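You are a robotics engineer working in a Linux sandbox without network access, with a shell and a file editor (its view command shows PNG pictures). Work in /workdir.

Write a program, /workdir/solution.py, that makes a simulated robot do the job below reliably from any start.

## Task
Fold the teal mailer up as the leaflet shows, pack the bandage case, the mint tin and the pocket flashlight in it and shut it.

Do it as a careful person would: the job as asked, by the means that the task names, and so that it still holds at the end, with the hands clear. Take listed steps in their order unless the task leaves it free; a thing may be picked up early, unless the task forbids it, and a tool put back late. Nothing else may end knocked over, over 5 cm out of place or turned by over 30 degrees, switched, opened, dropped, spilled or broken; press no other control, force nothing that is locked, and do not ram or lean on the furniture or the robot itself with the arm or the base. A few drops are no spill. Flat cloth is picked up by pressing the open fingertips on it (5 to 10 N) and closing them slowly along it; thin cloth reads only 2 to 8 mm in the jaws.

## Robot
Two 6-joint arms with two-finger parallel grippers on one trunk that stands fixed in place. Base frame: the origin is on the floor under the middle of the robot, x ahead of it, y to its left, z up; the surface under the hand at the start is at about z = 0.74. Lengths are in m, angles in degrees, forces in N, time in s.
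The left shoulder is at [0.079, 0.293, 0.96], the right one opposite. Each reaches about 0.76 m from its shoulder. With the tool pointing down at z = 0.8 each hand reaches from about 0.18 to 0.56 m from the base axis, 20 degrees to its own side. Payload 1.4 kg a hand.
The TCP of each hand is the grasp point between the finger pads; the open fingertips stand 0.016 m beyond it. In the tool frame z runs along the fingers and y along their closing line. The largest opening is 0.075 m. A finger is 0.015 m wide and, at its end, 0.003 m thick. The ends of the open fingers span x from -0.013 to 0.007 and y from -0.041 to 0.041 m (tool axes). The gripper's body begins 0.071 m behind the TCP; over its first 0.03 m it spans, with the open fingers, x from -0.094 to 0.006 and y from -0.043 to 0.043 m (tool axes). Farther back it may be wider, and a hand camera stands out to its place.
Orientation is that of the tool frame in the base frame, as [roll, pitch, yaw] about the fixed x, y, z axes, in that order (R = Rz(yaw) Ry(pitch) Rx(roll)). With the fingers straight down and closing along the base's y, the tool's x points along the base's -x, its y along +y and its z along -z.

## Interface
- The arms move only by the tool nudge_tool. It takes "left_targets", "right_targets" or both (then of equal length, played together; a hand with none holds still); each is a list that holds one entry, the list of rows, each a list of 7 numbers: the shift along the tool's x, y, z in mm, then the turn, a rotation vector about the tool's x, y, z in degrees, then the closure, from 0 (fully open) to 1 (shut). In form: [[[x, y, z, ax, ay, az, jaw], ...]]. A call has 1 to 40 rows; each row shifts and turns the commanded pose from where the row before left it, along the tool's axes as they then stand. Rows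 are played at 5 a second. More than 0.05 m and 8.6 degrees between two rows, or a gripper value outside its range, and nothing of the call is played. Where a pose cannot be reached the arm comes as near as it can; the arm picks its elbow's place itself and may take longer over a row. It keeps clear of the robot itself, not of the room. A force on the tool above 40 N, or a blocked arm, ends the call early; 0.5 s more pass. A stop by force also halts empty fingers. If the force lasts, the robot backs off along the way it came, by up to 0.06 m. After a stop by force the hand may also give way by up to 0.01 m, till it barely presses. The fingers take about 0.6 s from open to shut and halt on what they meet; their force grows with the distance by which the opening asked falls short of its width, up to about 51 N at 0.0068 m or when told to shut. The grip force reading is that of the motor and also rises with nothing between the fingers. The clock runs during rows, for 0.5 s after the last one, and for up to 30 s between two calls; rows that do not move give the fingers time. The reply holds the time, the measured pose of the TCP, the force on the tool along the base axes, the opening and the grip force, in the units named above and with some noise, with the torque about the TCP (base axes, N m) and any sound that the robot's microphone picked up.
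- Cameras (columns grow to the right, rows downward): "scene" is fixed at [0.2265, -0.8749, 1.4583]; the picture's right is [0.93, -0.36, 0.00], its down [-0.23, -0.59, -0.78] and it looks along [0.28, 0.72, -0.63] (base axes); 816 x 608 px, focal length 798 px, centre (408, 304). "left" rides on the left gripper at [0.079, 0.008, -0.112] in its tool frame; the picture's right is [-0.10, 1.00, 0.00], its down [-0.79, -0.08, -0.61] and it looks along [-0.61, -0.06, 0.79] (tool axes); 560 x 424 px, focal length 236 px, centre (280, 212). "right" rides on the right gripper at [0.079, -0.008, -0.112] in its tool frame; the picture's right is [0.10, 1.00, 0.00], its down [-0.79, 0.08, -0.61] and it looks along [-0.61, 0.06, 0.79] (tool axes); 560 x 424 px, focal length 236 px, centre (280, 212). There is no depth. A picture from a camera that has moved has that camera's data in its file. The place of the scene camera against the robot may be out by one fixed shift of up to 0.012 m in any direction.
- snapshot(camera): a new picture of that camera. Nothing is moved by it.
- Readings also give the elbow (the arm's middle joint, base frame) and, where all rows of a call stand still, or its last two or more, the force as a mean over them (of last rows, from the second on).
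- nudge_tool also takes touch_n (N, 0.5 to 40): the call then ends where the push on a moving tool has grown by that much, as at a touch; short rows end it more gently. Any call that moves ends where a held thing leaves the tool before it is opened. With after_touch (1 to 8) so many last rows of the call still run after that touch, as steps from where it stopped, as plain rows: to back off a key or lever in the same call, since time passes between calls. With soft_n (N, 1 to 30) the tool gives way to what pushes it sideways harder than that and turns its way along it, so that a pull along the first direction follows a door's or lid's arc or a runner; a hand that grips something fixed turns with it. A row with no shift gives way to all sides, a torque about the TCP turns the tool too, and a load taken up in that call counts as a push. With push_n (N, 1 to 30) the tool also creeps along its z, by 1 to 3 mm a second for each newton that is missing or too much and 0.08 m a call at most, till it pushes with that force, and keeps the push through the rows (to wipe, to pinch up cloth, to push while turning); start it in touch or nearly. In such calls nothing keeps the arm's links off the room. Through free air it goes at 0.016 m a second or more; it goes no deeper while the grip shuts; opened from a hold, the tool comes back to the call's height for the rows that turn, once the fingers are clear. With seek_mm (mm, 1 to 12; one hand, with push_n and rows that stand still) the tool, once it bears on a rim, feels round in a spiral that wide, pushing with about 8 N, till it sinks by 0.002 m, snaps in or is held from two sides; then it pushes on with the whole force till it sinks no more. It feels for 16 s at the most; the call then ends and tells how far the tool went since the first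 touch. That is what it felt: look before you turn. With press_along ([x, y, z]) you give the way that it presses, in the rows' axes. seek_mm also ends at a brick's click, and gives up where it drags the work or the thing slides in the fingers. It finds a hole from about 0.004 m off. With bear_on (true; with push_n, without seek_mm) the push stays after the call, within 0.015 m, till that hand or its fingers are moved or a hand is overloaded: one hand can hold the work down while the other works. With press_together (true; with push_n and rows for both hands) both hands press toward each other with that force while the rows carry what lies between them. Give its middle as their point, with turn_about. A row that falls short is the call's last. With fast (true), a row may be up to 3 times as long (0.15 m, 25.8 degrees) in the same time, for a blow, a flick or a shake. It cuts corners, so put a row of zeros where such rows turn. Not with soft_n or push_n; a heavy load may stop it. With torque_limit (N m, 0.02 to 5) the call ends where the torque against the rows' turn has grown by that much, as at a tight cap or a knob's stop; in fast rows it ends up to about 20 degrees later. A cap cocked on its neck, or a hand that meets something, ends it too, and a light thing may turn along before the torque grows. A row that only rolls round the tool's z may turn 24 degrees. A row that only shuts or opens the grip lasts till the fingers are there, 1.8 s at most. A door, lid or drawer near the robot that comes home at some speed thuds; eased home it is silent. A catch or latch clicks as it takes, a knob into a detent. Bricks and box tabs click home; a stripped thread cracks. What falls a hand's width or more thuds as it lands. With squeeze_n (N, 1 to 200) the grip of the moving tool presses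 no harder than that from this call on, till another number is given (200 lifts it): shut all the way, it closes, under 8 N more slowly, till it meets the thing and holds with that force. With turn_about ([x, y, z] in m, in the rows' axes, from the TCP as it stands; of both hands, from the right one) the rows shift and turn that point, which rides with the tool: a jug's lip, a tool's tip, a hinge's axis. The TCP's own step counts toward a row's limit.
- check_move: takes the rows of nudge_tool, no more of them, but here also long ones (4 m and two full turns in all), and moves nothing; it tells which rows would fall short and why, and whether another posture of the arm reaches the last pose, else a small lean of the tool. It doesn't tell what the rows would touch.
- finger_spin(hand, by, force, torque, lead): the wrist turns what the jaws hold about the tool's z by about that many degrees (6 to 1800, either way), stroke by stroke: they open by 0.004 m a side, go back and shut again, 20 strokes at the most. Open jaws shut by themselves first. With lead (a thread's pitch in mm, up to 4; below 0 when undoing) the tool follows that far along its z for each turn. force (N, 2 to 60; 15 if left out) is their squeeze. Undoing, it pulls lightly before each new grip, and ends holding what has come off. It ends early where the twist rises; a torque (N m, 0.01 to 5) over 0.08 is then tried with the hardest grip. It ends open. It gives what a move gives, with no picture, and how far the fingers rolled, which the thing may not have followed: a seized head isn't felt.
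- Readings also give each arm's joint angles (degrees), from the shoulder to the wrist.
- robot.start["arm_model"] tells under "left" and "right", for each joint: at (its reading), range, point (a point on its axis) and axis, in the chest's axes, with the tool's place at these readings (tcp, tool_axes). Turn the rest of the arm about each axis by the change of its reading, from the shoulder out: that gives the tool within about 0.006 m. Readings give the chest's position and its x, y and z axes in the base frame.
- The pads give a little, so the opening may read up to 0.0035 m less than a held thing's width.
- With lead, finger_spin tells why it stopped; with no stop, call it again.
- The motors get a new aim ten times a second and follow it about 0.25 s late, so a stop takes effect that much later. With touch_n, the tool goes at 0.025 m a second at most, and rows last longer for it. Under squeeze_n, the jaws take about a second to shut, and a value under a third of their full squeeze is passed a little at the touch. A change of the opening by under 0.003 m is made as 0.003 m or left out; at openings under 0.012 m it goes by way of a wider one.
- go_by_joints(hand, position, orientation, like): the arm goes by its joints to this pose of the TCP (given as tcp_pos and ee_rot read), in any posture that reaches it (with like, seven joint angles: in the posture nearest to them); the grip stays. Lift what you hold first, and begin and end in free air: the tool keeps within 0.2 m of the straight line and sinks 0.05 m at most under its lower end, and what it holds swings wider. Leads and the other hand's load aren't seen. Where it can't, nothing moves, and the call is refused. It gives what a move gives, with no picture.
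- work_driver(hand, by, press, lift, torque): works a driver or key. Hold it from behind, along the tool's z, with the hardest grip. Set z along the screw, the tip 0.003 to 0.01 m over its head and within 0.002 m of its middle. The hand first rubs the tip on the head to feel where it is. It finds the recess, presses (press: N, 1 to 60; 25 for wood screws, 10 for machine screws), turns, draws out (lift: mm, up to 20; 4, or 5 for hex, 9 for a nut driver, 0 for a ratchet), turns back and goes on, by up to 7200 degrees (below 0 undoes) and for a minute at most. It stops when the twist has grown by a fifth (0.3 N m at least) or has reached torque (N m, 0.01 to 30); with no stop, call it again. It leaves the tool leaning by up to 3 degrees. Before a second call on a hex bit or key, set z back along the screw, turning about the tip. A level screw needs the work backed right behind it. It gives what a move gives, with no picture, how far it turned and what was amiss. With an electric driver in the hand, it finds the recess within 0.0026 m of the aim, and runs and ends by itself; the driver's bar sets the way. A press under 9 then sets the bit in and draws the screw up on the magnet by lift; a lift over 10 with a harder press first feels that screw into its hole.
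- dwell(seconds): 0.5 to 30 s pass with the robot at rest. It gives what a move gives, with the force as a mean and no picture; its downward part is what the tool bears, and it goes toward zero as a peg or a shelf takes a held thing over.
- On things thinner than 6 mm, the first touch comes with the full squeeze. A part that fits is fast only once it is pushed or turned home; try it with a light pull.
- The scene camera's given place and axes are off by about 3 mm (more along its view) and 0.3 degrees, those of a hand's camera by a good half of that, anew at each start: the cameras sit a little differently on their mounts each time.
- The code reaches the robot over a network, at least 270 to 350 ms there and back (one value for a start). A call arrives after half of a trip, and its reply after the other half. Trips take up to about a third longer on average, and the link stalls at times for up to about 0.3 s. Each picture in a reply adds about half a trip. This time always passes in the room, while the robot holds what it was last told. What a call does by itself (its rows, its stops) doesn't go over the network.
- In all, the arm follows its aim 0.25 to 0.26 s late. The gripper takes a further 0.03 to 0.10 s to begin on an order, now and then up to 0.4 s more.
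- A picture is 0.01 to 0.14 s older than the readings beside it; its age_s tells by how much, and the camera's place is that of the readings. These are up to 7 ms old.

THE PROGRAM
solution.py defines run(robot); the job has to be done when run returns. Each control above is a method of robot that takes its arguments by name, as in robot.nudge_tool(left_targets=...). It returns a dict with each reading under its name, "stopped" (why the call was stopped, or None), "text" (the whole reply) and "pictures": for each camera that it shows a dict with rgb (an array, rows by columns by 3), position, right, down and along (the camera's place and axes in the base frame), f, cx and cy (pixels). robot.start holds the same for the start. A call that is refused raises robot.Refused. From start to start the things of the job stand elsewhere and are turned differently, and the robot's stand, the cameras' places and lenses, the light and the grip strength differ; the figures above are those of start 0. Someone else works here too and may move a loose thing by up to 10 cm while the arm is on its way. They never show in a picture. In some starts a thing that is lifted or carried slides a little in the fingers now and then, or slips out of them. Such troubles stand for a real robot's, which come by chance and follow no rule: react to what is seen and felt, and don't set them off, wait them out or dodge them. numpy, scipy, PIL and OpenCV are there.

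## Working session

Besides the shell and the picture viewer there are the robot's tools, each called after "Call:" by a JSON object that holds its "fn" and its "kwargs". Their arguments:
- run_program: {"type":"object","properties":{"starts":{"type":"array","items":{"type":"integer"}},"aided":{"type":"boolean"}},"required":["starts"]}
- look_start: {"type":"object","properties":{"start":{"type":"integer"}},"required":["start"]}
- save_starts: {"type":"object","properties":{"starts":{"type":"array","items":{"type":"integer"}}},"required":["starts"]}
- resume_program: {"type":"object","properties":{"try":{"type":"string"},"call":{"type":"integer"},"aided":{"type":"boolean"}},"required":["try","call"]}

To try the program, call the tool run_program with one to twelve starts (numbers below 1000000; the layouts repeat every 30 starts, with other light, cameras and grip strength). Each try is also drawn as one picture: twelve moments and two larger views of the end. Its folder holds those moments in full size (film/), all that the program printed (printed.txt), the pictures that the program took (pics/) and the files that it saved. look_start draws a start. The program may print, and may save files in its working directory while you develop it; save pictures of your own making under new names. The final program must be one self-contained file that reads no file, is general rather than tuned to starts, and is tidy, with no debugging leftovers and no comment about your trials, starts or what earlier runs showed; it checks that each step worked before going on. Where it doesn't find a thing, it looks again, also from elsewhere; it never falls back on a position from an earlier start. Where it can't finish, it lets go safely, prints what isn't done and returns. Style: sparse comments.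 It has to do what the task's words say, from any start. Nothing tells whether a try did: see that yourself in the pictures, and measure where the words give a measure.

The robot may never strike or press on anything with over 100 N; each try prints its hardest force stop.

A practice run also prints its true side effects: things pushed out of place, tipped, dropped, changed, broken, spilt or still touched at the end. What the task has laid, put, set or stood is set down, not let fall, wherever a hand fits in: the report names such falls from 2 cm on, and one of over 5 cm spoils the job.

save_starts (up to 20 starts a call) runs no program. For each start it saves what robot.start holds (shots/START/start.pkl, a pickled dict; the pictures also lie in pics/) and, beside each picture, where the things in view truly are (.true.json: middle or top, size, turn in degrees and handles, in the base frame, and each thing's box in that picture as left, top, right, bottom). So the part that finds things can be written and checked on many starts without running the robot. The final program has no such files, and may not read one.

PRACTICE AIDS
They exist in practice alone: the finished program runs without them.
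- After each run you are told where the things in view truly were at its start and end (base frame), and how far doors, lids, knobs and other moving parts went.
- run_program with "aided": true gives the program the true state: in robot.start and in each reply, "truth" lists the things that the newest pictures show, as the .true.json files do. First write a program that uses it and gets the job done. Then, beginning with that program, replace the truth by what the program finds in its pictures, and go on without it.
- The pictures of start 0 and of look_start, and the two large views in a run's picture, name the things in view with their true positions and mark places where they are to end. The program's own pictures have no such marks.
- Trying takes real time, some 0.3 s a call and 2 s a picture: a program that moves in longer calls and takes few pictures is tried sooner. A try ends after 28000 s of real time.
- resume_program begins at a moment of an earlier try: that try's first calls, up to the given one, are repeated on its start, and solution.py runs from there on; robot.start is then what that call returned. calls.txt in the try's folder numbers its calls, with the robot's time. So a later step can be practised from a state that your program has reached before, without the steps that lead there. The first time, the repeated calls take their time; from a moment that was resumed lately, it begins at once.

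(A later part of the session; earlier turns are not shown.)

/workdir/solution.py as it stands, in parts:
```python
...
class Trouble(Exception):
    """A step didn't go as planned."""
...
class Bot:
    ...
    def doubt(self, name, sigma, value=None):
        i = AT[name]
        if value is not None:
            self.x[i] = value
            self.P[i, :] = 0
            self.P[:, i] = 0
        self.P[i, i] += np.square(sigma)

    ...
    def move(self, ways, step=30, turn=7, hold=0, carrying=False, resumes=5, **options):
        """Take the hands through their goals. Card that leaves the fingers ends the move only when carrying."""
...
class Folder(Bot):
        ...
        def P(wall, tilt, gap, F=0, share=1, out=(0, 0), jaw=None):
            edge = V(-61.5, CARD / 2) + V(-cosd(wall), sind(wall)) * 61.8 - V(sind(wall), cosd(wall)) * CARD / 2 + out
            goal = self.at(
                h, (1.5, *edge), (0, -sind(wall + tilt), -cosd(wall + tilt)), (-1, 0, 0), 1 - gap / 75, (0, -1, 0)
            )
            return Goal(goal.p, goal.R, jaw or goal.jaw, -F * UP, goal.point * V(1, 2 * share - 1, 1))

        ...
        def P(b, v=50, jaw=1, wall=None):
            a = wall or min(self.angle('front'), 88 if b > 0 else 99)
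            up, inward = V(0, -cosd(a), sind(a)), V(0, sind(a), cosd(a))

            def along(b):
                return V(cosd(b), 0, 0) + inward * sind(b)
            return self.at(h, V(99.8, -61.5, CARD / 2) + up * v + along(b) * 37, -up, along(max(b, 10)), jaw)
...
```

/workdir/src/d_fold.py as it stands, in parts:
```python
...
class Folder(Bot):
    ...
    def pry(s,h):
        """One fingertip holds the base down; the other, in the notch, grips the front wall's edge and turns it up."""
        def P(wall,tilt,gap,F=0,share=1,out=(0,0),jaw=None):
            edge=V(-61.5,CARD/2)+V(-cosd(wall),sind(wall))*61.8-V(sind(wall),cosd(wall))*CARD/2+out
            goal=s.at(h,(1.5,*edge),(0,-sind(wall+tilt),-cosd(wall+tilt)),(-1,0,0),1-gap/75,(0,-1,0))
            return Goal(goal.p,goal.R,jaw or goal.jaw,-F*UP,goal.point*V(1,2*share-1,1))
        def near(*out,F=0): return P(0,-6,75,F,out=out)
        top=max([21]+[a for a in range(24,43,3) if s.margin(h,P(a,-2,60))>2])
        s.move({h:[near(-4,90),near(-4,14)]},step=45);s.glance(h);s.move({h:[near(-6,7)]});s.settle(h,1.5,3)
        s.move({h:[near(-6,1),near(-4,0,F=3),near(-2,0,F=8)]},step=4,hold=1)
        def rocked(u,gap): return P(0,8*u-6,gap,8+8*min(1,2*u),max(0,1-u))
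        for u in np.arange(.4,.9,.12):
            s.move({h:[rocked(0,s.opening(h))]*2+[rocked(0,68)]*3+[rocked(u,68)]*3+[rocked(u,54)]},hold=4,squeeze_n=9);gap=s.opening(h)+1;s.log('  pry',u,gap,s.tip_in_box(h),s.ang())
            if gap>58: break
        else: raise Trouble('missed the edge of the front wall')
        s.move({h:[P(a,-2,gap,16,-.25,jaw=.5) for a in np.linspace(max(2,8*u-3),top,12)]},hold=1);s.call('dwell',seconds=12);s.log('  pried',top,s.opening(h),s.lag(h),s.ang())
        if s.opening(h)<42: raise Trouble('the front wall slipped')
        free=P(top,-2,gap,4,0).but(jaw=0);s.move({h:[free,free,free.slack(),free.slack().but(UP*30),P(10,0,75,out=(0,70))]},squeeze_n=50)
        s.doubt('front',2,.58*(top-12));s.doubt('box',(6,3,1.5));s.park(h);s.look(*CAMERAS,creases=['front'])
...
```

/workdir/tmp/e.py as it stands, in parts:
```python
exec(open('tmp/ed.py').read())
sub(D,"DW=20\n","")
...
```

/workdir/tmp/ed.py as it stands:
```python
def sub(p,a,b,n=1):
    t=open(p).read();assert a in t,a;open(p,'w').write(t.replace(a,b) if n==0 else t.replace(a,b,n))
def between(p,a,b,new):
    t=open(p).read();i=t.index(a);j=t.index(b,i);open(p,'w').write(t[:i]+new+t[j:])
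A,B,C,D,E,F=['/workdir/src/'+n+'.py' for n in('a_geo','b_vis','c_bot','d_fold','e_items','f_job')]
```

View /workdir/runs/139_start156/film.png

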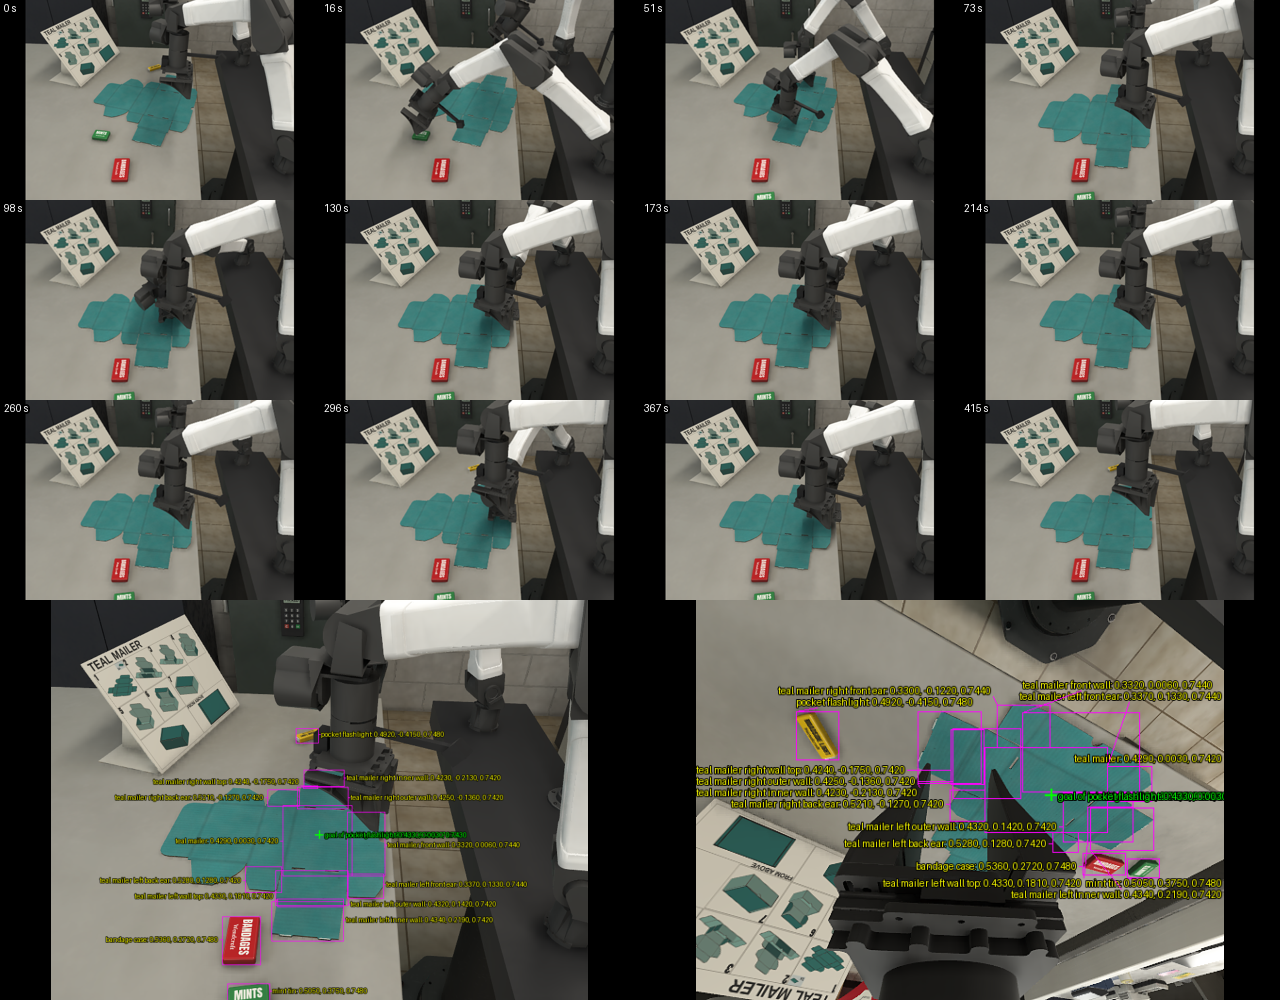

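View /workdir/runs/139_start158/film.png

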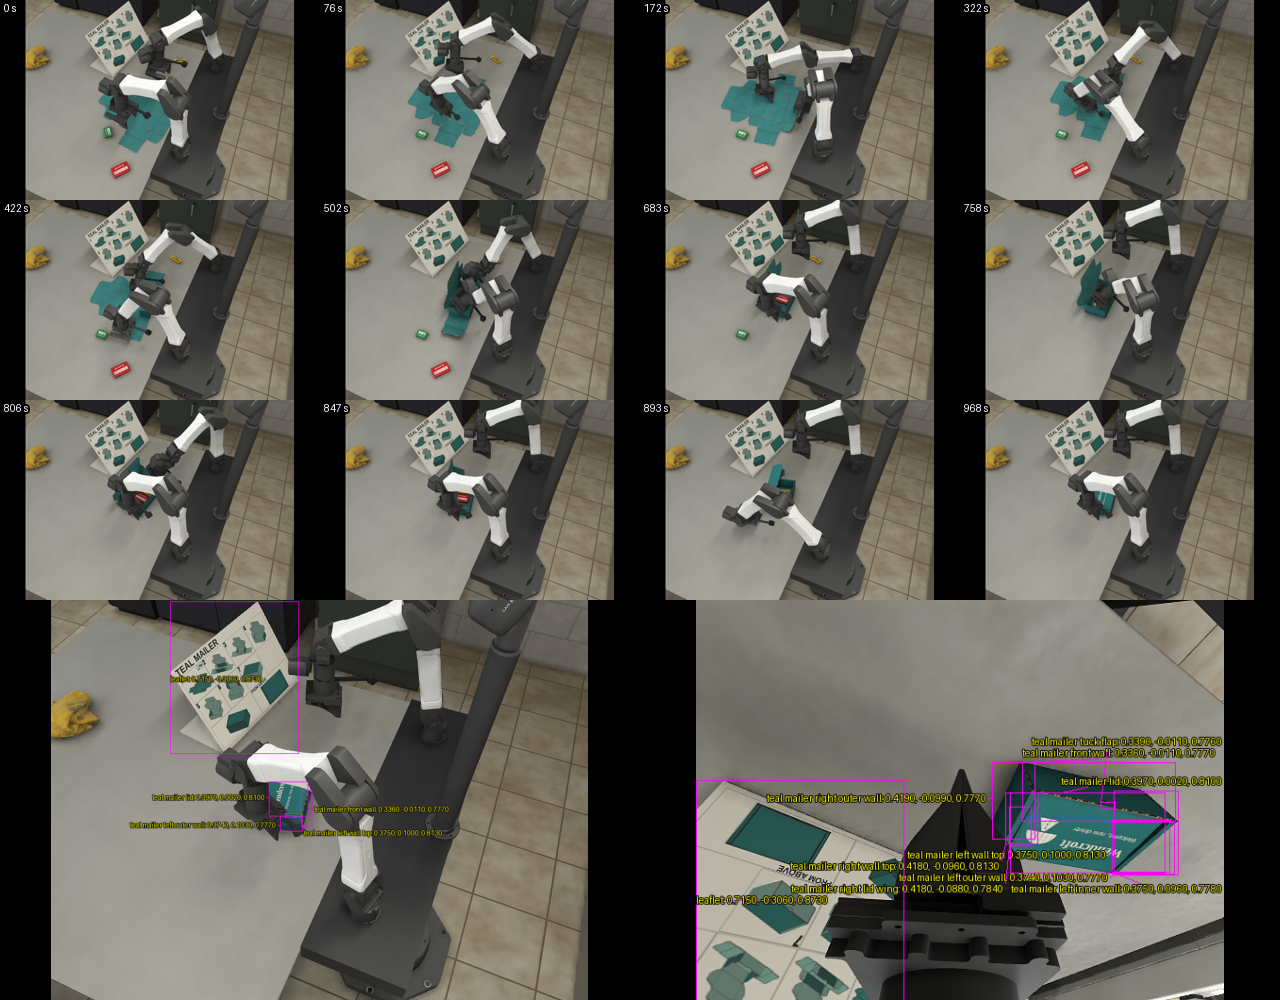

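```bash
cd /workdir; for d in runs/{108,112,135}_*; do echo "$(basename $d | cut -d_ -f2) $(sed -n '/fold the front wall/,/shift the blank/p' $d/log.txt | grep -E '^  pry|^  pried|TROUBLE|^look .* pry' | sed -E 's/ \| T[-+0-9,]+//; s/^  pry /p/; s/TROUBLE (.{12}).*/!\1/; s/^look [0-9]+ pry [0-9.]+% \([-0-9,]+\)//' | tr '\n' ';' | cut -c1-330)"; done; tmp/rs "" "fold the front wall"; cat solution.py
```

```text
start106 p0.4 60.6 (3,-102,-1);  pried 33 58.8 (-0,1,6) FW=33; front=13 FW=14;
start60 p0.4 55.5 (-2,-105,-1);p0.52 60.2 (-2,-96,-1);  pried 27 58.7 (0,-0,2) FW=26; front=7 FW=8;
start64 p0.4 56.1 (2,-104,2);p0.52 60.6 (2,-95,2);  pried 36 59.2 (-2,3,-2) FW=35; front=14 FW=15;!stopped in r;
start66 p0.4 56.1 (-1,-105,-0);p0.52 59.3 (-2,-97,-1);  pried 27 57.2 (1,-1,2) FW=26; front=8 FW=9;
start70 
start85 p0.4 56.8 (1,-104,-1);p0.52 60.1 (1,-95,-1);  pried 33 58.8 (-1,-1,3) FW=33; front=10 FW=12;
start100 p0.4 54.8 (2,-105,-4);p0.52 59.8 (2,-94,-4);  pried 30 58.8 (-0,1,6) FW=29; front=10 FW=10;
start61 p0.4 54.1 (3,-105,1);p0.52 56.4 (3,-98,1);p0.64 55.1 (3,-90,1);p0.76 56.0 (3,-80,1);p0.88 56.1 (4,-72,1);p1.0 55.6 (4,-62,0);p1.12 56.3 (5,-57,1);p1.24 55.2 (6,-53,0);!missed the e;p0.4 56.7 (1,-103,-2);p0.52 63.7 (1,-93,-2);  pried 36 36.9 (-0,3,10) t3 FW=6;!the front wa;
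start67 p0.4 56.6 (-1,-104,-2);p0.52 57.5 (-0,-96,-2);p0.64 63.9 (-1,-86,-2);  pried 27 58.0 (1,-0,2) FW=26; front=7 FW=9;
start68 p0.4 54.2 (4,-106,4);p0.52 56.6 (4,-98,4);p0.64 53.8 (4,-93,3);p0.76 55.8 (4,-84,3);p0.88 55.8 (4,-73,3);p1.0 56.6 (4,-61,3);p1.12 56.2 (5,-58,3);p1.24 56.4 (5,-54,3);!missed the e;p0.4 56.6 (-1,-106,1);p0.52 60.6 (-1,-96,2);  pried 36 58.4 (-0,2,-3) FW=35; front=13 FW=13;
start71 p0.4 56.7 (-3,-103,-3);p0.52 60.5 (-3,-94,-3);  pried 30 58.2 (-1,-1,5) FW=29; front=9 FW=10;
start72 p0.4 60.4 (-2,-102,-1);  pried 27 58.9 (1,0,2) FW=27; front=8 FW=9;
start73 p0.4 60.2 (-2,-103,-3);  pried 30 56.7 (-0,-0,5) FW=30; front=12 FW=12;
start74 p0.4 56.1 (-3,-104,-0);p0.52 61.7 (-3,-95,-1);  pried 30 57.8 (1,-1,3) FW=30; front=11 FW=12;
start75 p0.4 55.7 (0,-104,-2);p0.52 59.2 (0,-95,-2);  pried 27 57.9 (-0,3,4) FW=27; front=9 FW=10;
start77 p0.4 56.5 (-1,-103,0);p0.52 60.7 (-1,-94,0);  pried 30 56.6 (0,-1,-0) FW=30; front=11 FW=12;
start78 p0.4 54.8 (0,-105,2);p0.52 60.4 (0,-95,2);  pried 30 59.1 (-0,1,-1) FW=29; front=10 FW=11;
start80 p0.4 55.2 (-2,-104,0);p0.52 57.8 (-2,-96,0);p0.64 66.5 (-2,-85,1);  pried 24 62.6 (0,-1,-1) FW=25; front=8 FW=9;
start123 p0.4 57.3 (0,-104,-1);p0.52 63.3 (-0,-95,-2);!stopped in r;p0.4 59.4 (1,-108,3);  pried 27 35.7 (-2,-4,2) t1 FW=1;!the front wa;p0.4 58.0 (1,-107,7);p0.52 59.4 (0,-100,7);  pried 27 38.8 (-2,-7,-4) t1 FW=1;!the front wa;p0.4 61.5 (2,-103,-4);  pried 27 56.7 (3,-0,9) FW=30;!a pose is ou;
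start133 p0.4 56.0 (-1,-103,-2);p0.52 61.2 (-2,-94,-3);  pried 30 57.4 (-1,-1,6) FW=30; front=10 FW=12;
start137 p0.4 58.0 (-1,-104,1);p0.52 64.3 (-1,-94,1);  pried 27 58.5 (2,-2,-2) FW=27; front=8 FW=9;
start140 p0.4 56.2 (-1,-104,0);p0.52 60.1 (-2,-95,-0);  pried 27 58.5 (-1,-4,0) FW=26; front=9 FW=9;
start141 p0.4 54.8 (-1,-105,2);p0.52 63.7 (-1,-94,2);  pried 30 58.7 (-0,-4,-5) FW=29; front=9 FW=10;
start143 p0.4 55.0 (-0,-105,-1);p0.52 59.5 (0,-96,-1);  pried 30 58.1 (-0,1,3) FW=29; front=10 FW=11;
start146 p0.4 55.5 (-1,-103,-1);p0.52 59.8 (-2,-94,-1);  pried 27 58.4 (-0,0,3) FW=26; front=8 FW=10;
start147 p0.4 55.3 (-0,-103,-0);p0.52 60.4 (0,-93,-0);  pried 33 53.8 (1,-1,1) FW=32; front=12 FW=13;
start148 p0.4 55.7 (-2,-105,2);p0.52 59.7 (-1,-96,2);  pried 33 58.3 (0,-0,-3) FW=33; front=12 FW=13;
start149 p0.4 59.3 (2,-102,-2);  pried 36 38.0 (-3,2,12);!the front wa;p0.4 56.1 (2,-103,-2);p0.52 59.1 (3,-94,-2);  pried 36 57.8 (-3,1,5) FW=35; front=15 FW=16;
start95 p0.4 55.7 (-1,-106,1);p0.52 60.4 (-1,-96,1);  pried 30 59.0 (1,-3,0) FW=28; front=9 FW=10;
start98 p0.4 55.5 (-2,-105,2);p0.52 61.5 (-2,-95,3);  pried 36 58.0 (-1,3,-4) FW=36; front=14 FW=16;
import sys; sys.path.insert(0,'/workdir/dev')
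from sol import *
def run(robot):
    s=Dev(robot)
    pass
    s.go(None,'fold the front wall')
```

Call:
{"fn": "run_program", "kwargs": {"starts": [156], "aided": true}}

```text
start 156: the program ran to its end; ended at 182 s after 84 calls; force stops 0; side effects: none; picture: runs/140_start156/film.png
truly, at the start (base frame, m): teal mailer middle [0.418, -0.1, 0.741], turned -102.0 degrees; bandage case middle [0.536, 0.272, 0.748], turned 95.0 degrees; teal mailer inside top [0.422, -0.101, 0.743], turned -102.0 degrees; mint tin middle [0.644, 0.124, 0.748], turned 175.0 degrees; pocket flashlight middle [0.492, -0.415, 0.748], turned 37.0 degrees; teal mailer left front ear middle [0.351, 0.045, 0.741], turned to -0.0 degrees (shut 90.0, open 0.0); teal mailer right outer wall middle [0.388, -0.236, 0.741], turned to 0.0 degrees (shut 90.0, open 0.0); teal mailer right wall top middle [0.38, -0.274, 0.741], turned to 0.0 degrees (shut 90.0, open 0.0); teal mailer right front ear middle [0.297, -0.205, 0.741], turned to -0.0 degrees (shut 90.0, open 0.0); teal mailer right inner wall middle [0.372, -0.312, 0.741], turned to 0.0 degrees (shut 90.0, open 0.0); teal mailer left outer wall middle [0.447, 0.035, 0.741], turned to 0.0 degrees (shut 90.0, open 0.0); teal mailer left wall top middle [0.456, 0.073, 0.741], turned to 0.0 degrees (shut 90.0, open 0.0); teal mailer right back ear middle [0.484, -0.246, 0.741], turned to 0.0 degrees (shut 90.0, open 0.0); teal mailer left inner wall middle [0.464, 0.111, 0.741], turned to 0.0 degrees (shut 90.0, open 0.0); teal mailer front wall middle [0.323, -0.08, 0.741], turned to 0.0 degrees (shut 90.0, open 0.0); teal mailer back wall middle [0.513, -0.121, 0.741], turned to -0.0 degrees (shut 90.0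, open 0.0)
truly, at the end (base frame, m): teal mailer middle [0.44, -0.004, 0.741], turned -90.0 degrees; bandage case middle [0.536, 0.272, 0.748], turned 95.0 degrees; teal mailer inside top [0.444, -0.004, 0.743], turned -90.0 degrees; mint tin middle [0.521, 0.388, 0.748], turned -169.0 degrees; pocket flashlight middle [0.492, -0.415, 0.748], turned 37.0 degrees; teal mailer right front ear middle [0.362, -0.123, 0.778], turned to -45.3 degrees (shut 90.0, open 0.0); teal mailer left front ear middle [0.364, 0.116, 0.778], turned to -45.3 degrees (shut 90.0, open 0.0); teal mailer right inner wall middle [0.438, -0.22, 0.742], turned to 0.0 degrees (shut 90.0, open 0.0); teal mailer left inner wall middle [0.442, 0.212, 0.742], turned to -0.0 degrees (shut 90.0, open 0.0); teal mailer right wall top middle [0.439, -0.182, 0.742], turned to 0.1 degrees (shut 90.0, open 0.0); teal mailer left wall top middle [0.442, 0.174, 0.742], turned to 0.1 degrees (shut 90.0, open 0.0); teal mailer right outer wall middle [0.439, -0.143, 0.741], turned to -0.0 degrees (shut 90.0, open 0.0); teal mailer left outer wall middle [0.441, 0.135, 0.741], turned to -0.0 degrees (shut 90.0, open 0.0); teal mailer front wall middle [0.383, -0.003, 0.777], turned to 96.8 degrees (shut 90.0, open 0.0); teal mailer right back ear middle [0.535, -0.132, 0.742], turned to 0.0 degrees (shut 90.0, open 0.0); teal mailer left back ear middle [0.537, 0.123, 0.742], turned to 0.0 degrees (shut 90.0, open 0.0)
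truly, parts that move: teal mailer left front ear turns from 90 (shut) to 0 (open) degrees: -0 at the start, -78.9 to -0 on the way, -45.3 at the end; teal mailer right outer wall turns from 90 (shut) to 0 (open) degrees: 0 at the start, 0 to 0 on the way, -0 at the end; teal mailer right wall top turns from 90 (shut) to 0 (open) degrees: 0 at the start, 0 to 0.1 on the way, 0.1 at the end; teal mailer right front ear turns from 90 (shut) to 0 (open) degrees: -0 at the start, -78.9 to -0 on the way, -45.3 at the end; teal mailer right inner wall turns from 90 (shut) to 0 (open) degrees: 0 at the start, 0 to 0 on the way, 0 at the end; teal mailer left outer wall turns from 90 (shut) to 0 (open) degrees: 0 at the start, 0 to 0 on the way, -0 at the end; teal mailer left wall top turns from 90 (shut) to 0 (open) degrees: 0 at the start, 0 to 0.1 on the way, 0.1 at the end; teal mailer right back ear turns from 90 (shut) to 0 (open) degrees: 0 at the start, 0 to 0 on the way, 0 at the end
```

```bash
cd /workdir; sed -n '/fold the front wall/,$p' runs/140_start156/log.txt | cut -c1-150; cat > dev/inj.py <<'E'
def cut_pry(s,n,Trouble):
    m=s.move;done=[]
    def mv(ways,*a,**k):
        w=list(ways.values())[0]
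        if len(w)==12 and not done and len(ways)==1 and w[0].jaw==.5:
            done.append(1);m({h:w[:n] for h in ways},hold=1);s.log('INJECT',s.ang());raise Trouble('the front wall slipped')
        return m(ways,*a,**k)
    s.move=mv
E
python3 - <<'E'
exec(open('tmp/ed.py').read())
sub(D,"""        s.move({h:[P(a,-2,gap,16,-.25,jaw=.5) for a in""","""        s.doubt('front',3);s.move({h:[P(a,-2,gap,16,-.25,jaw=.5) for a in""")
E
c=$(grep -oE "^CK [0-9]+ fold the front" runs/140_start156/log.txt | head -1 | cut -d' ' -f2); echo $c; PRE="from inj import cut_pry;cut_pry(s,7,Trouble)" tmp/rs 140_start156 $c 'fold the front wall' 'fold the front wall'; cat solution.py
```

```text
== fold the front wall 53 cpu14
CK 53 fold the front 84s
look 56 glance 0.0% (437,-4,-91)  | T+2,-0,-0
  pry 0.4 57.9 (-2,-103,0) | T+2,-0,-0
  pry 0.52 60.7 (-2,-94,0) | T+2,-0,-0
  pried 27 58.1 (0,-2,2) | T+2,-0,-0 FW=27
look 70 pry 0.0% (437,-4,-91) front=9 | T+3,+0,-0 FW=10
CK 70 pried 128s
look 74 glance 0.4% (437,-4,-91)  | T+3,+0,-0
  under (53,62) (4,-2,-0) | T+3,+0,-0 FW=61
  flat (47,162) | T+3,+0,+1 FW=162 LFE=-79 RFE=-79
look 84 achieve 0.0% (438,-4,-90) front=97 lfe=-43 rfe=-44 | T+2,+0,+0 FW=97 LFE=-45 RFE=-45
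CK 84 END 180s
| T+2,+0,+0
53
import sys; sys.path.insert(0,'/workdir/dev')
from sol import *
def run(robot):
    s=Dev(robot,'/workdir/runs/140_start156/ck_053.pkl')
    from inj import cut_pry;cut_pry(s,7,Trouble)
    s.go('fold the front wall','fold the front wall')
```

Call:
{"fn": "resume_program", "kwargs": {"try": "140_start156", "call": 53, "aided": true}}

```text
start 156: the program ran to its end; ended at 217 s after 47 calls; force stops 0; side effects: none; picture: runs/141_start156/film.png
truly, at the start (base frame, m): teal mailer middle [0.418, -0.1, 0.741], turned -102.0 degrees; bandage case middle [0.536, 0.272, 0.748], turned 95.0 degrees; teal mailer inside top [0.422, -0.101, 0.743], turned -102.0 degrees; mint tin middle [0.644, 0.124, 0.748], turned 175.0 degrees; pocket flashlight middle [0.492, -0.415, 0.748], turned 37.0 degrees; teal mailer left front ear middle [0.351, 0.045, 0.741], turned to -0.0 degrees (shut 90.0, open 0.0); teal mailer right outer wall middle [0.388, -0.236, 0.741], turned to 0.0 degrees (shut 90.0, open 0.0); teal mailer right wall top middle [0.38, -0.274, 0.741], turned to 0.0 degrees (shut 90.0, open 0.0); teal mailer right front ear middle [0.297, -0.205, 0.741], turned to -0.0 degrees (shut 90.0, open 0.0); teal mailer right inner wall middle [0.372, -0.312, 0.741], turned to 0.0 degrees (shut 90.0, open 0.0); teal mailer left outer wall middle [0.447, 0.035, 0.741], turned to 0.0 degrees (shut 90.0, open 0.0); teal mailer left wall top middle [0.456, 0.073, 0.741], turned to 0.0 degrees (shut 90.0, open 0.0); teal mailer right back ear middle [0.484, -0.246, 0.741], turned to 0.0 degrees (shut 90.0, open 0.0); teal mailer left inner wall middle [0.464, 0.111, 0.741], turned to 0.0 degrees (shut 90.0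, open 0.0); teal mailer front wall middle [0.323, -0.08, 0.741], turned to 0.0 degrees (shut 90.0, open 0.0); teal mailer back wall middle [0.513, -0.121, 0.741], turned to -0.0 degrees (shut 90.0, open 0.0)
truly, at the end (base frame, m): teal mailer middle [0.447, -0.005, 0.741], turned -89.0 degrees; bandage case middle [0.536, 0.272, 0.748], turned 95.0 degrees; teal mailer inside top [0.451, -0.005, 0.743], turned -89.0 degrees; mint tin middle [0.521, 0.388, 0.748], turned -169.0 degrees; pocket flashlight middle [0.492, -0.415, 0.748], turned 37.0 degrees; teal mailer right front ear middle [0.372, -0.125, 0.778], turned to -45.3 degrees (shut 90.0, open 0.0); teal mailer left front ear middle [0.369, 0.114, 0.778], turned to -45.3 degrees (shut 90.0, open 0.0); teal mailer left inner wall middle [0.445, 0.211, 0.742], turned to -0.0 degrees (shut 90.0, open 0.0); teal mailer right inner wall middle [0.45, -0.221, 0.742], turned to 0.0 degrees (shut 90.0, open 0.0); teal mailer left wall top middle [0.445, 0.173, 0.742], turned to 0.1 degrees (shut 90.0, open 0.0); teal mailer right wall top middle [0.45, -0.183, 0.742], turned to 0.1 degrees (shut 90.0, open 0.0); teal mailer right outer wall middle [0.449, -0.144, 0.741], turned to -0.0 degrees (shut 90.0, open 0.0); teal mailer left outer wall middle [0.446, 0.134, 0.741], turned to -0.0 degrees (shut 90.0, open 0.0); teal mailer front wall middle [0.39, -0.005, 0.777], turned to 96.8 degrees (shut 90.0, open 0.0); teal mailer left back ear middle [0.541, 0.124, 0.742], turned to 0.0 degrees (shut 90.0, open 0.0); teal mailer right back ear middle [0.545, -0.131, 0.742], turned to 0.0 degrees (shut 90.0, open 0.0)
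truly, parts that move: teal mailer left front ear turns from 90 (shut) to 0 (open) degrees: -0 at the start, -78.9 to -0 on the way, -45.3 at the end; teal mailer right outer wall turns from 90 (shut) to 0 (open) degrees: 0 at the start, 0 to 0 on the way, -0 at the end; teal mailer right wall top turns from 90 (shut) to 0 (open) degrees: 0 at the start, 0 to 0.1 on the way, 0.1 at the end; teal mailer right front ear turns from 90 (shut) to 0 (open) degrees: -0 at the start, -78.9 to -0 on the way, -45.3 at the end; teal mailer right inner wall turns from 90 (shut) to 0 (open) degrees: 0 at the start, 0 to 0 on the way, 0 at the end; teal mailer left outer wall turns from 90 (shut) to 0 (open) degrees: 0 at the start, 0 to 0 on the way, -0 at the end; teal mailer left wall top turns from 90 (shut) to 0 (open) degrees: 0 at the start, 0 to 0.1 on the way, 0.1 at the end; teal mailer right back ear turns from 90 (shut) to 0 (open) degrees: 0 at the start, 0 to 0 on the way, 0 at the end
```

```bash
cd /workdir; cat $(ls -d runs/*_start156 | tail -1)/log.txt | cut -c1-150
```

```text
== fold the front wall 53 cpu1
CK 53 fold the front 85s
look 56 glance 0.0% (437,-3,-91)  | T+2,-1,-0
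  pry 0.4 56.0 (-2,-104,-0) | T+2,-1,-0
  pry 0.52 61.1 (-3,-95,0) | T+3,-1,-0
INJECT | T+3,-1,-0 FW=15
  raise the front wall slipped
TROUBLE the front wall slipped | T+3,-1,-0
look 69 achieve 0.0% (440,-4,-91)  | T+3,+0,-0 FW=1
CK 69 fold the front 119s
look 72 glance 0.0% (440,-4,-91)  | T+3,+0,-0
  pry 0.4 56.4 (-1,-104,-0) | T+2,+0,+1
  pry 0.52 59.1 (-2,-96,-0) | T+3,-1,+1
  pried 24 57.7 (1,-1,3) | T+3,-1,+1 FW=24
look 86 pry 0.0% (441,-5,-91) front=7 | T+3,+1,+1 FW=8
CK 86 pried 163s
look 90 glance 0.4% (441,-5,-91)  | T+3,+1,+1
  under (56,46) (18,1,7) | T+6,-0,+2 FW=44
  flat (50,163) | T+6,-0,+2 FW=162 LFE=-79 RFE=-79
look 100 achieve 0.0% (445,-5,-89) front=97 lfe=-44 rfe=-44 | T+2,-0,+0 FW=97 LFE=-45 RFE=-45
CK 100 END 216s
| T+2,-0,+0
```

```bash
cd /workdir; PRE="from inj import cut_pry;cut_pry(s,9,Trouble)" tmp/rs 140_start156 53 'fold the front wall' 'fold the front wall'
```

```text
(no output)
```

Call:
{"fn": "resume_program", "kwargs": {"try": "140_start156", "call": 53, "aided": true}}

```text
start 156: the program ran to its end; ended at 219 s after 48 calls; force stops 0; side effects: none; picture: runs/142_start156/film.png
truly, at the start (base frame, m): teal mailer middle [0.418, -0.1, 0.741], turned -102.0 degrees; bandage case middle [0.536, 0.272, 0.748], turned 95.0 degrees; teal mailer inside top [0.422, -0.101, 0.743], turned -102.0 degrees; mint tin middle [0.644, 0.124, 0.748], turned 175.0 degrees; pocket flashlight middle [0.492, -0.415, 0.748], turned 37.0 degrees; teal mailer left front ear middle [0.351, 0.045, 0.741], turned to -0.0 degrees (shut 90.0, open 0.0); teal mailer right outer wall middle [0.388, -0.236, 0.741], turned to 0.0 degrees (shut 90.0, open 0.0); teal mailer right wall top middle [0.38, -0.274, 0.741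], turned to 0.0 degrees (shut 90.0, open 0.0); teal mailer right front ear middle [0.297, -0.205, 0.741], turned to -0.0 degrees (shut 90.0, open 0.0); teal mailer right inner wall middle [0.372, -0.312, 0.741], turned to 0.0 degrees (shut 90.0, open 0.0); teal mailer left outer wall middle [0.447, 0.035, 0.741], turned to 0.0 degrees (shut 90.0, open 0.0); teal mailer left wall top middle [0.456, 0.073, 0.741], turned to 0.0 degrees (shut 90.0, open 0.0); teal mailer right back ear middle [0.484, -0.246, 0.741], turned to 0.0 degrees (shut 90.0, open 0.0); teal mailer left inner wall middle [0.464, 0.111, 0.741], turned to 0.0 degrees (shut 90.0, open 0.0); teal mailer front wall middle [0.323, -0.08, 0.741], turned to 0.0 degrees (shut 90.0, open 0.0); teal mailer back wall middle [0.513, -0.121, 0.741], turned to -0.0 degrees (shut 90.0, open 0.0)
truly, at the end (base frame, m): teal mailer middle [0.448, -0.006, 0.741], turned -91.0 degrees; bandage case middle [0.536, 0.272, 0.748], turned 95.0 degrees; teal mailer inside top [0.452, -0.006, 0.743], turned -91.0 degrees; mint tin middle [0.521, 0.388, 0.748], turned -169.0 degrees; pocket flashlight middle [0.492, -0.415, 0.748], turned 37.0 degrees; teal mailer right front ear middle [0.369, -0.124, 0.778], turned to -45.3 degrees (shut 90.0, open 0.0); teal mailer left front ear middle [0.372, 0.115, 0.778], turned to -45.3 degrees (shut 90.0, open 0.0); teal mailer right inner wall middle [0.445, -0.222, 0.742], turned to 0.0 degrees (shut 90.0, open 0.0); teal mailer left inner wall middle [0.45, 0.21, 0.742], turned to -0.0 degrees (shut 90.0, open 0.0); teal mailer right wall top middle [0.446, -0.183, 0.742], turned to 0.1 degrees (shut 90.0, open 0.0); teal mailer left wall top middle [0.449, 0.172, 0.742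], turned to 0.1 degrees (shut 90.0, open 0.0); teal mailer right outer wall middle [0.446, -0.145, 0.741], turned to -0.0 degrees (shut 90.0, open 0.0); teal mailer left outer wall middle [0.449, 0.133, 0.741], turned to -0.0 degrees (shut 90.0, open 0.0); teal mailer front wall middle [0.39, -0.005, 0.776], turned to 96.9 degrees (shut 90.0, open 0.0); teal mailer right back ear middle [0.542, -0.134, 0.742], turned to 0.0 degrees (shut 90.0, open 0.0); teal mailer left back ear middle [0.545, 0.121, 0.742], turned to 0.0 degrees (shut 90.0, open 0.0)
truly, parts that move: teal mailer left front ear turns from 90 (shut) to 0 (open) degrees: -0 at the start, -78.9 to -0 on the way, -45.3 at the end; teal mailer right outer wall turns from 90 (shut) to 0 (open) degrees: 0 at the start, 0 to 0.1 on the way, -0 at the end; teal mailer right wall top turns from 90 (shut) to 0 (open) degrees: 0 at the start, 0 to 0.1 on the way, 0.1 at the end; teal mailer right front ear turns from 90 (shut) to 0 (open) degrees: -0 at the start, -78.9 to -0 on the way, -45.3 at the end; teal mailer right inner wall turns from 90 (shut) to 0 (open) degrees: 0 at the start, 0 to 0 on the way, 0 at the end; teal mailer left outer wall turns from 90 (shut) to 0 (open) degrees: 0 at the start, 0 to 0.1 on the way, -0 at the end; teal mailer left wall top turns from 90 (shut) to 0 (open) degrees: 0 at the start, 0 to 0.1 on the way, 0.1 at the end; teal mailer right back ear turns from 90 (shut) to 0 (open) degrees: 0 at the start, 0 to 0 on the way, 0 at the end
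```

```bash
cd /workdir; cat $(ls -d runs/*_start156 | tail -1)/log.txt | cut -c1-150
```

```text
== fold the front wall 53 cpu1
CK 53 fold the front 85s
look 56 glance 0.0% (437,-4,-91)  | T+2,-0,-0
  pry 0.4 56.4 (-3,-104,0) | T+2,-0,-0
  pry 0.52 61.8 (-3,-94,-0) | T+2,-0,-0
INJECT | T+2,-0,-0 FW=20
  raise the front wall slipped
TROUBLE the front wall slipped | T+2,-0,-0
look 70 achieve 0.0% (444,-5,-91) front=3 | T+2,+0,-0 FW=5
CK 70 fold the front 120s
look 73 glance 0.0% (444,-5,-91)  | T+2,+0,-0
  pry 0.4 57.9 (-0,-104,0) | T+1,-1,-0
  pry 0.52 61.8 (-1,-96,-0) | T+2,-1,-0
  pried 24 59.3 (1,0,2) | T+2,-1,-0 FW=25
look 87 pry 0.0% (444,-6,-91) front=7 | T+3,-0,-0 FW=8
CK 87 pried 165s
look 91 glance 0.4% (444,-6,-91)  | T+3,-0,-0
  under (55,60) (7,-3,-0) | T+3,-0,-0 FW=58
  flat (49,163) | T+4,-0,-0 FW=162 LFE=-79 RFE=-79
look 101 achieve 0.0% (445,-6,-91) front=97 lfe=-44 rfe=-43 | T+3,-0,-0 FW=97 LFE=-45 RFE=-45
CK 101 END 217s
| T+3,-0,-0
```

```bash
cd /workdir; PRE="from inj import cut_pry;cut_pry(s,9,Trouble);d=s.doubt;s.doubt=lambda *a:None if a[0]=='front' and len(a)==2 else d(*a);a0=s.achieve;s.achieve=lambda w,st,dn,c,t:a0(w,st,dn,c,3)" tmp/rs 140_start156 53 'fold the front wall' 'fold the front wall'
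```

```text
(no output)
```

Call:
{"fn": "resume_program", "kwargs": {"try": "140_start156", "call": 53, "aided": true}}

```text
start 156: the program ran to its end; ended at 215 s after 45 calls; force stops 0; side effects: none; picture: runs/143_start156/film.png
truly, at the start (base frame, m): teal mailer middle [0.418, -0.1, 0.741], turned -102.0 degrees; bandage case middle [0.536, 0.272, 0.748], turned 95.0 degrees; teal mailer inside top [0.422, -0.101, 0.743], turned -102.0 degrees; mint tin middle [0.644, 0.124, 0.748], turned 175.0 degrees; pocket flashlight middle [0.492, -0.415, 0.748], turned 37.0 degrees; teal mailer left front ear middle [0.351, 0.045, 0.741], turned to -0.0 degrees (shut 90.0, open 0.0); teal mailer right outer wall middle [0.388, -0.236, 0.741], turned to 0.0 degrees (shut 90.0, open 0.0); teal mailer right wall top middle [0.38, -0.274, 0.741], turned to 0.0 degrees (shut 90.0, open 0.0); teal mailer right front ear middle [0.297, -0.205, 0.741], turned to -0.0 degrees (shut 90.0, open 0.0); teal mailer right inner wall middle [0.372, -0.312, 0.741], turned to 0.0 degrees (shut 90.0, open 0.0); teal mailer left outer wall middle [0.447, 0.035, 0.741], turned to 0.0 degrees (shut 90.0, open 0.0); teal mailer left wall top middle [0.456, 0.073, 0.741], turned to 0.0 degrees (shut 90.0, open 0.0); teal mailer right back ear middle [0.484, -0.246, 0.741], turned to 0.0 degrees (shut 90.0, open 0.0); teal mailer left inner wall middle [0.464, 0.111, 0.741], turned to 0.0 degrees (shut 90.0, open 0.0); teal mailer front wall middle [0.323, -0.08, 0.741], turned to 0.0 degrees (shut 90.0, open 0.0); teal mailer back wall middle [0.513, -0.121, 0.741], turned to -0.0 degrees (shut 90.0, open 0.0)
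truly, at the end (base frame, m): teal mailer middle [0.449, -0.005, 0.741], turned -91.0 degrees; bandage case middle [0.536, 0.272, 0.748], turned 95.0 degrees; teal mailer inside top [0.453, -0.005, 0.743], turned -91.0 degrees; mint tin middle [0.521, 0.388, 0.748], turned -169.0 degrees; pocket flashlight middle [0.492, -0.415, 0.748], turned 37.0 degrees; teal mailer right front ear middle [0.37, -0.124, 0.778], turned to -45.3 degrees (shut 90.0, open 0.0); teal mailer left front ear middle [0.373, 0.115, 0.778], turned to -45.3 degrees (shut 90.0, open 0.0); teal mailer right inner wall middle [0.446, -0.221, 0.742], turned to 0.0 degrees (shut 90.0, open 0.0); teal mailer left inner wall middle [0.451, 0.211, 0.742], turned to -0.0 degrees (shut 90.0, open 0.0); teal mailer right wall top middle [0.447, -0.183, 0.742], turned to 0.1 degrees (shut 90.0, open 0.0); teal mailer left wall top middle [0.451, 0.173, 0.742], turned to 0.1 degrees (shut 90.0, open 0.0); teal mailer right outer wall middle [0.447, -0.144, 0.741], turned to -0.0 degrees (shut 90.0, open 0.0); teal mailer left outer wall middle [0.45, 0.134, 0.741], turned to -0.0 degrees (shut 90.0, open 0.0); teal mailer front wall middle [0.391, -0.005, 0.776], turned to 96.9 degrees (shut 90.0, open 0.0); teal mailer right back ear middle [0.543, -0.134, 0.742], turned to 0.0 degrees (shut 90.0, open 0.0); teal mailer left back ear middle [0.546, 0.121, 0.742], turned to 0.0 degrees (shut 90.0, open 0.0)
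truly, parts that move: teal mailer left front ear turns from 90 (shut) to 0 (open) degrees: -0 at the start, -78.9 to -0 on the way, -45.3 at the end; teal mailer right outer wall turns from 90 (shut) to 0 (open) degrees: 0 at the start, 0 to 0.1 on the way, -0 at the end; teal mailer right wall top turns from 90 (shut) to 0 (open) degrees: 0 at the start, 0 to 0.1 on the way, 0.1 at the end; teal mailer right front ear turns from 90 (shut) to 0 (open) degrees: -0 at the start, -78.9 to -0 on the way, -45.3 at the end; teal mailer right inner wall turns from 90 (shut) to 0 (open) degrees: 0 at the start, 0 to 0 on the way, 0 at the end; teal mailer left outer wall turns from 90 (shut) to 0 (open) degrees: 0 at the start, 0 to 0.1 on the way, -0 at the end; teal mailer left wall top turns from 90 (shut) to 0 (open) degrees: 0 at the start, 0 to 0.1 on the way, 0.1 at the end; teal mailer right back ear turns from 90 (shut) to 0 (open) degrees: 0 at the start, 0 to 0 on the way, 0 at the end
```

```bash
cd /workdir; cat $(ls -d runs/*_start156 | tail -1)/log.txt | cut -c1-150
```

```text
== fold the front wall 53 cpu1
CK 53 fold the front 85s
look 56 glance 0.0% (437,-3,-91)  | T+2,-1,-0
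  pry 0.4 56.4 (-3,-104,0) | T+2,-1,-0
  pry 0.52 61.8 (-3,-94,-0) | T+3,-1,-0
INJECT | T+3,-1,-0 FW=20
  raise the front wall slipped
TROUBLE the front wall slipped | T+3,-1,-0
look 70 achieve 0.0% (446,-5,-91)  | T+3,+0,-0 FW=5
CK 70 fold the front 120s
look 73 glance 0.0% (446,-5,-91)  | T+3,+0,-0
  pry 0.4 56.8 (-0,-105,-0) | T+1,+0,-0
  pry 0.52 60.7 (-0,-95,-1) | T+2,+0,-0
  pried 24 59.3 (1,1,2) | T+2,+0,-0 FW=27
look 84 pry 0.0% (446,-6,-91) front=8 | T+2,+1,-0 FW=10
CK 84 pried 161s
look 88 glance 0.5% (446,-6,-91)  | T+2,+1,-0
  under (54,65) (2,-4,-2) | T+3,+1,-0 FW=63
  flat (47,163) | T+3,+1,-0 FW=162 LFE=-79 RFE=-79
look 98 achieve 0.0% (446,-6,-91) front=97 lfe=-43 rfe=-44 | T+3,+1,-0 FW=97 LFE=-45 RFE=-45
CK 98 END 213s
| T+3,+1,-0
```

```bash
cd /workdir; awk '{print $1,$2,$4}' runs/139_start156/calls.txt | sed -n '36,62p' | awk '{printf "%s:%s:%s ",$1,$2,substr($3,1,4)} END{print ""}'; ls runs/139_start156/pics | grep png | tr '\n' ' ' | cut -c1-1200; cat > solution.py <<'E'
import numpy as np,cv2
from scipy.spatial.transform import Rotation
def run(robot):
    r=robot.start
    def show(tag,r):
        R=Rotation.from_euler('xyz',r['right_ee_rot'],degrees=True).as_matrix();p=np.array(r['right_tcp_pos'])*1000;g=r['right_opening']*500
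        print(tag,'tcp',p.round(1),r['right_ee_rot'],'tips',(p+R@[0,g,16]).round(1),(p+R@[0,-g,16]).round(1),'gap',2*g,r['right_contact_force'],r['right_joint angles'])
    show('start',r)
    for c in('right','scene','left'):
        q=robot.snapshot(camera=c);cv2.imwrite(f'my_{c}.png',q['pictures'][c]['rgb'][...,::-1])
    for t in q['truth']:
        if t['name'] in('teal mailer','teal mailer front wall'): print(t['name'],t['centre'],t.get('yaw'),t.get('now'))
E
```

```text
36:59.1:nudg 37:59.4:snap 38:59.9:snap 39:63.0:nudg 40:64.9:nudg 41:67.1:nudg 42:67.5:snap 43:68.0:snap 44:68.5:snap 45:70.9:nudg 46:72.3:nudg 47:72.7:snap 48:73.2:snap 49:73.7:snap 50:77.3:nudg 51:77.6:snap 52:78.1:snap 53:79.5:nudg 54:80.5:nudg 55:81.5:nudg 56:83.5:nudg 57:87.2:nudg 58:91.0:nudg 59:94.8:nudg 60:98.4:nudg 61:111.2:dwel 62:114.7:nudg 
000_left.png 000_right.png 000_scene.png 002_scene.png 003_left.png 004_right.png 007_scene.png 008_right.png 011_left.png 030_scene.png 031_left.png 032_right.png 034_left.png 035_right.png 040_scene.png 041_left.png 042_right.png 044_left.png 045_right.png 050_scene.png 051_left.png 052_right.png 055_scene.png 056_left.png 057_right.png 059_scene.png 060_right.png 078_scene.png 079_left.png 080_right.png 082_scene.png 083_right.png 100_scene.png 101_left.png 102_right.png 104_scene.png 105_right.png 122_scene.png 123_left.png 124_right.png 126_scene.png 127_right.png 144_scene.png 145_left.png 146_right.png 148_scene.png 149_right.png 165_scene.png 166_left.png 167_right.png 169_left.png 170_right.png 174_scene.png 175_left.png 176_right.png 179_scene.png 180_right.png 192_scene.png 193_left.png 194_right.png 196_scene.png 197_right.png 212_scene.png 213_left.png 214_right.png 
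```

Call:
{"fn": "resume_program", "kwargs": {"try": "139_start156", "call": 76, "aided": true}}

```text
start 156: the program ran to its end; ended at 146 s after 3 calls; force stops 0; side effects: welcome box front is still touched; picture: runs/144_start156/film.png
truly, at the start (base frame, m): teal mailer middle [0.418, -0.1, 0.741], turned -102.0 degrees; bandage case middle [0.536, 0.272, 0.748], turned 95.0 degrees; teal mailer inside top [0.422, -0.101, 0.743], turned -102.0 degrees; mint tin middle [0.644, 0.124, 0.748], turned 175.0 degrees; pocket flashlight middle [0.492, -0.415, 0.748], turned 37.0 degrees; teal mailer left front ear middle [0.351, 0.045, 0.741], turned to -0.0 degrees (shut 90.0, open 0.0); teal mailer right outer wall middle [0.388, -0.236, 0.741], turned to 0.0 degrees (shut 90.0, open 0.0); teal mailer right wall top middle [0.38, -0.274, 0.741], turned to 0.0 degrees (shut 90.0, open 0.0); teal mailer right front ear middle [0.297, -0.205, 0.741], turned to -0.0 degrees (shut 90.0, open 0.0); teal mailer right inner wall middle [0.372, -0.312, 0.741], turned to 0.0 degrees (shut 90.0, open 0.0); teal mailer left outer wall middle [0.447, 0.035, 0.741], turned to 0.0 degrees (shut 90.0, open 0.0); teal mailer left wall top middle [0.456, 0.073, 0.741], turned to 0.0 degrees (shut 90.0, open 0.0); teal mailer right back ear middle [0.484, -0.246, 0.741], turned to 0.0 degrees (shut 90.0, open 0.0); teal mailer left inner wall middle [0.464, 0.111, 0.741], turned to 0.0 degrees (shut 90.0, open 0.0); teal mailer front wall middle [0.323, -0.08, 0.741], turned to 0.0 degrees (shut 90.0, open 0.0); teal mailer back wall middle [0.513, -0.121, 0.741], turned to -0.0 degrees (shut 90.0, open 0.0)
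truly, at the end (base frame, m): teal mailer middle [0.441, -0.002, 0.743], turned -91.0 degrees; bandage case middle [0.536, 0.272, 0.748], turned 95.0 degrees; teal mailer inside top [0.445, -0.002, 0.745], turned -91.0 degrees; mint tin middle [0.505, 0.375, 0.748], turned -168.0 degrees; teal mailer front wall middle [0.344, -0.001, 0.742], turned to 1.4 degrees (shut 90.0, open 0.0); teal mailer right front ear middle [0.343, -0.128, 0.742], turned to 0.0 degrees (shut 90.0, open 0.0); teal mailer left front ear middle [0.347, 0.127, 0.742], turned to 0.0 degrees (shut 90.0, open 0.0); teal mailer right outer wall middle [0.438, -0.141, 0.743], turned to 0.2 degrees (shut 90.0, open 0.0); teal mailer left outer wall middle [0.443, 0.137, 0.743], turned to 0.0 degrees (shut 90.0, open 0.0); teal mailer back wall middle [0.538, -0.004, 0.745], turned to -0.7 degrees (shut 90.0, open 0.0); teal mailer right wall top middle [0.438, -0.18, 0.743], turned to 0.1 degrees (shut 90.0, open 0.0); teal mailer left inner wall middle [0.444, 0.214, 0.743], turned to -0.0 degrees (shut 90.0, open 0.0); teal mailer left wall top middle [0.443, 0.176, 0.743], turned to 0.1 degrees (shut 90.0, open 0.0); teal mailer right back ear middle [0.534, -0.131, 0.745], turned to 0.0 degrees (shut 90.0, open 0.0); teal mailer right inner wall middle [0.437, -0.218, 0.744], turned to -0.0 degrees (shut 90.0, open 0.0); teal mailer left back ear middle [0.538, 0.124, 0.745], turned to 0.1 degrees (shut 90.0, open 0.0)
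truly, parts that move: teal mailer left front ear turns from 90 (shut) to 0 (open) degrees: -0 at the start, -0 to -0 on the way, 0 at the end; teal mailer right outer wall turns from 90 (shut) to 0 (open) degrees: 0 at the start, 0 to 0.6 on the way, 0.2 at the end; teal mailer right wall top turns from 90 (shut) to 0 (open) degrees: 0 at the start, 0 to 0.2 on the way, 0.1 at the end; teal mailer right front ear turns from 90 (shut) to 0 (open) degrees: -0 at the start, -0 to -0 on the way, 0 at the end; teal mailer right inner wall turns from 90 (shut) to 0 (open) degrees: 0 at the start, 0 to 0 on the way, -0 at the end; teal mailer left outer wall turns from 90 (shut) to 0 (open) degrees: 0 at the start, 0 to 0 on the way, 0 at the end; teal mailer left wall top turns from 90 (shut) to 0 (open) degrees: 0 at the start, 0 to 0.1 on the way, 0.1 at the end; teal mailer right back ear turns from 90 (shut) to 0 (open) degrees: 0 at the start, 0 to 0 on the way, 0 at the end
start tcp [332.5   6.3 761.4] [-177.1, 0.6, -92.1] tips [305.9   7.5 744. ] [360.8   5.4 746.8] gap 55.0 [3.9, 1.2, 16.2] [52.7, 49.2, 0.0, 85.8, 42.8, 92.0, -35.2]
teal mailer [0.441, -0.002, 0.743] -91.0 None
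teal mailer front wall [0.344, -0.001, 0.742] None 1.4
```

```bash
cd /workdir; python3 - <<'E'
import cv2,numpy as np
a=cv2.imread('runs/144_start156/my_right.png');b=cv2.imread('runs/139_start156/pics/083_right.png');c=cv2.imread('runs/139_start156/pics/060_right.png');d=cv2.imread('runs/139_start156/pics/105_right.png')
f=lambda im:cv2.resize(im[40:300,120:440],None,fx=2,fy=2,interpolation=cv2.INTER_CUBIC)
cv2.imwrite('tmp/a.png',np.vstack([np.hstack([f(c),f(b)]),np.hstack([f(a),f(d)])]))
E
```

```text
(no output)
```

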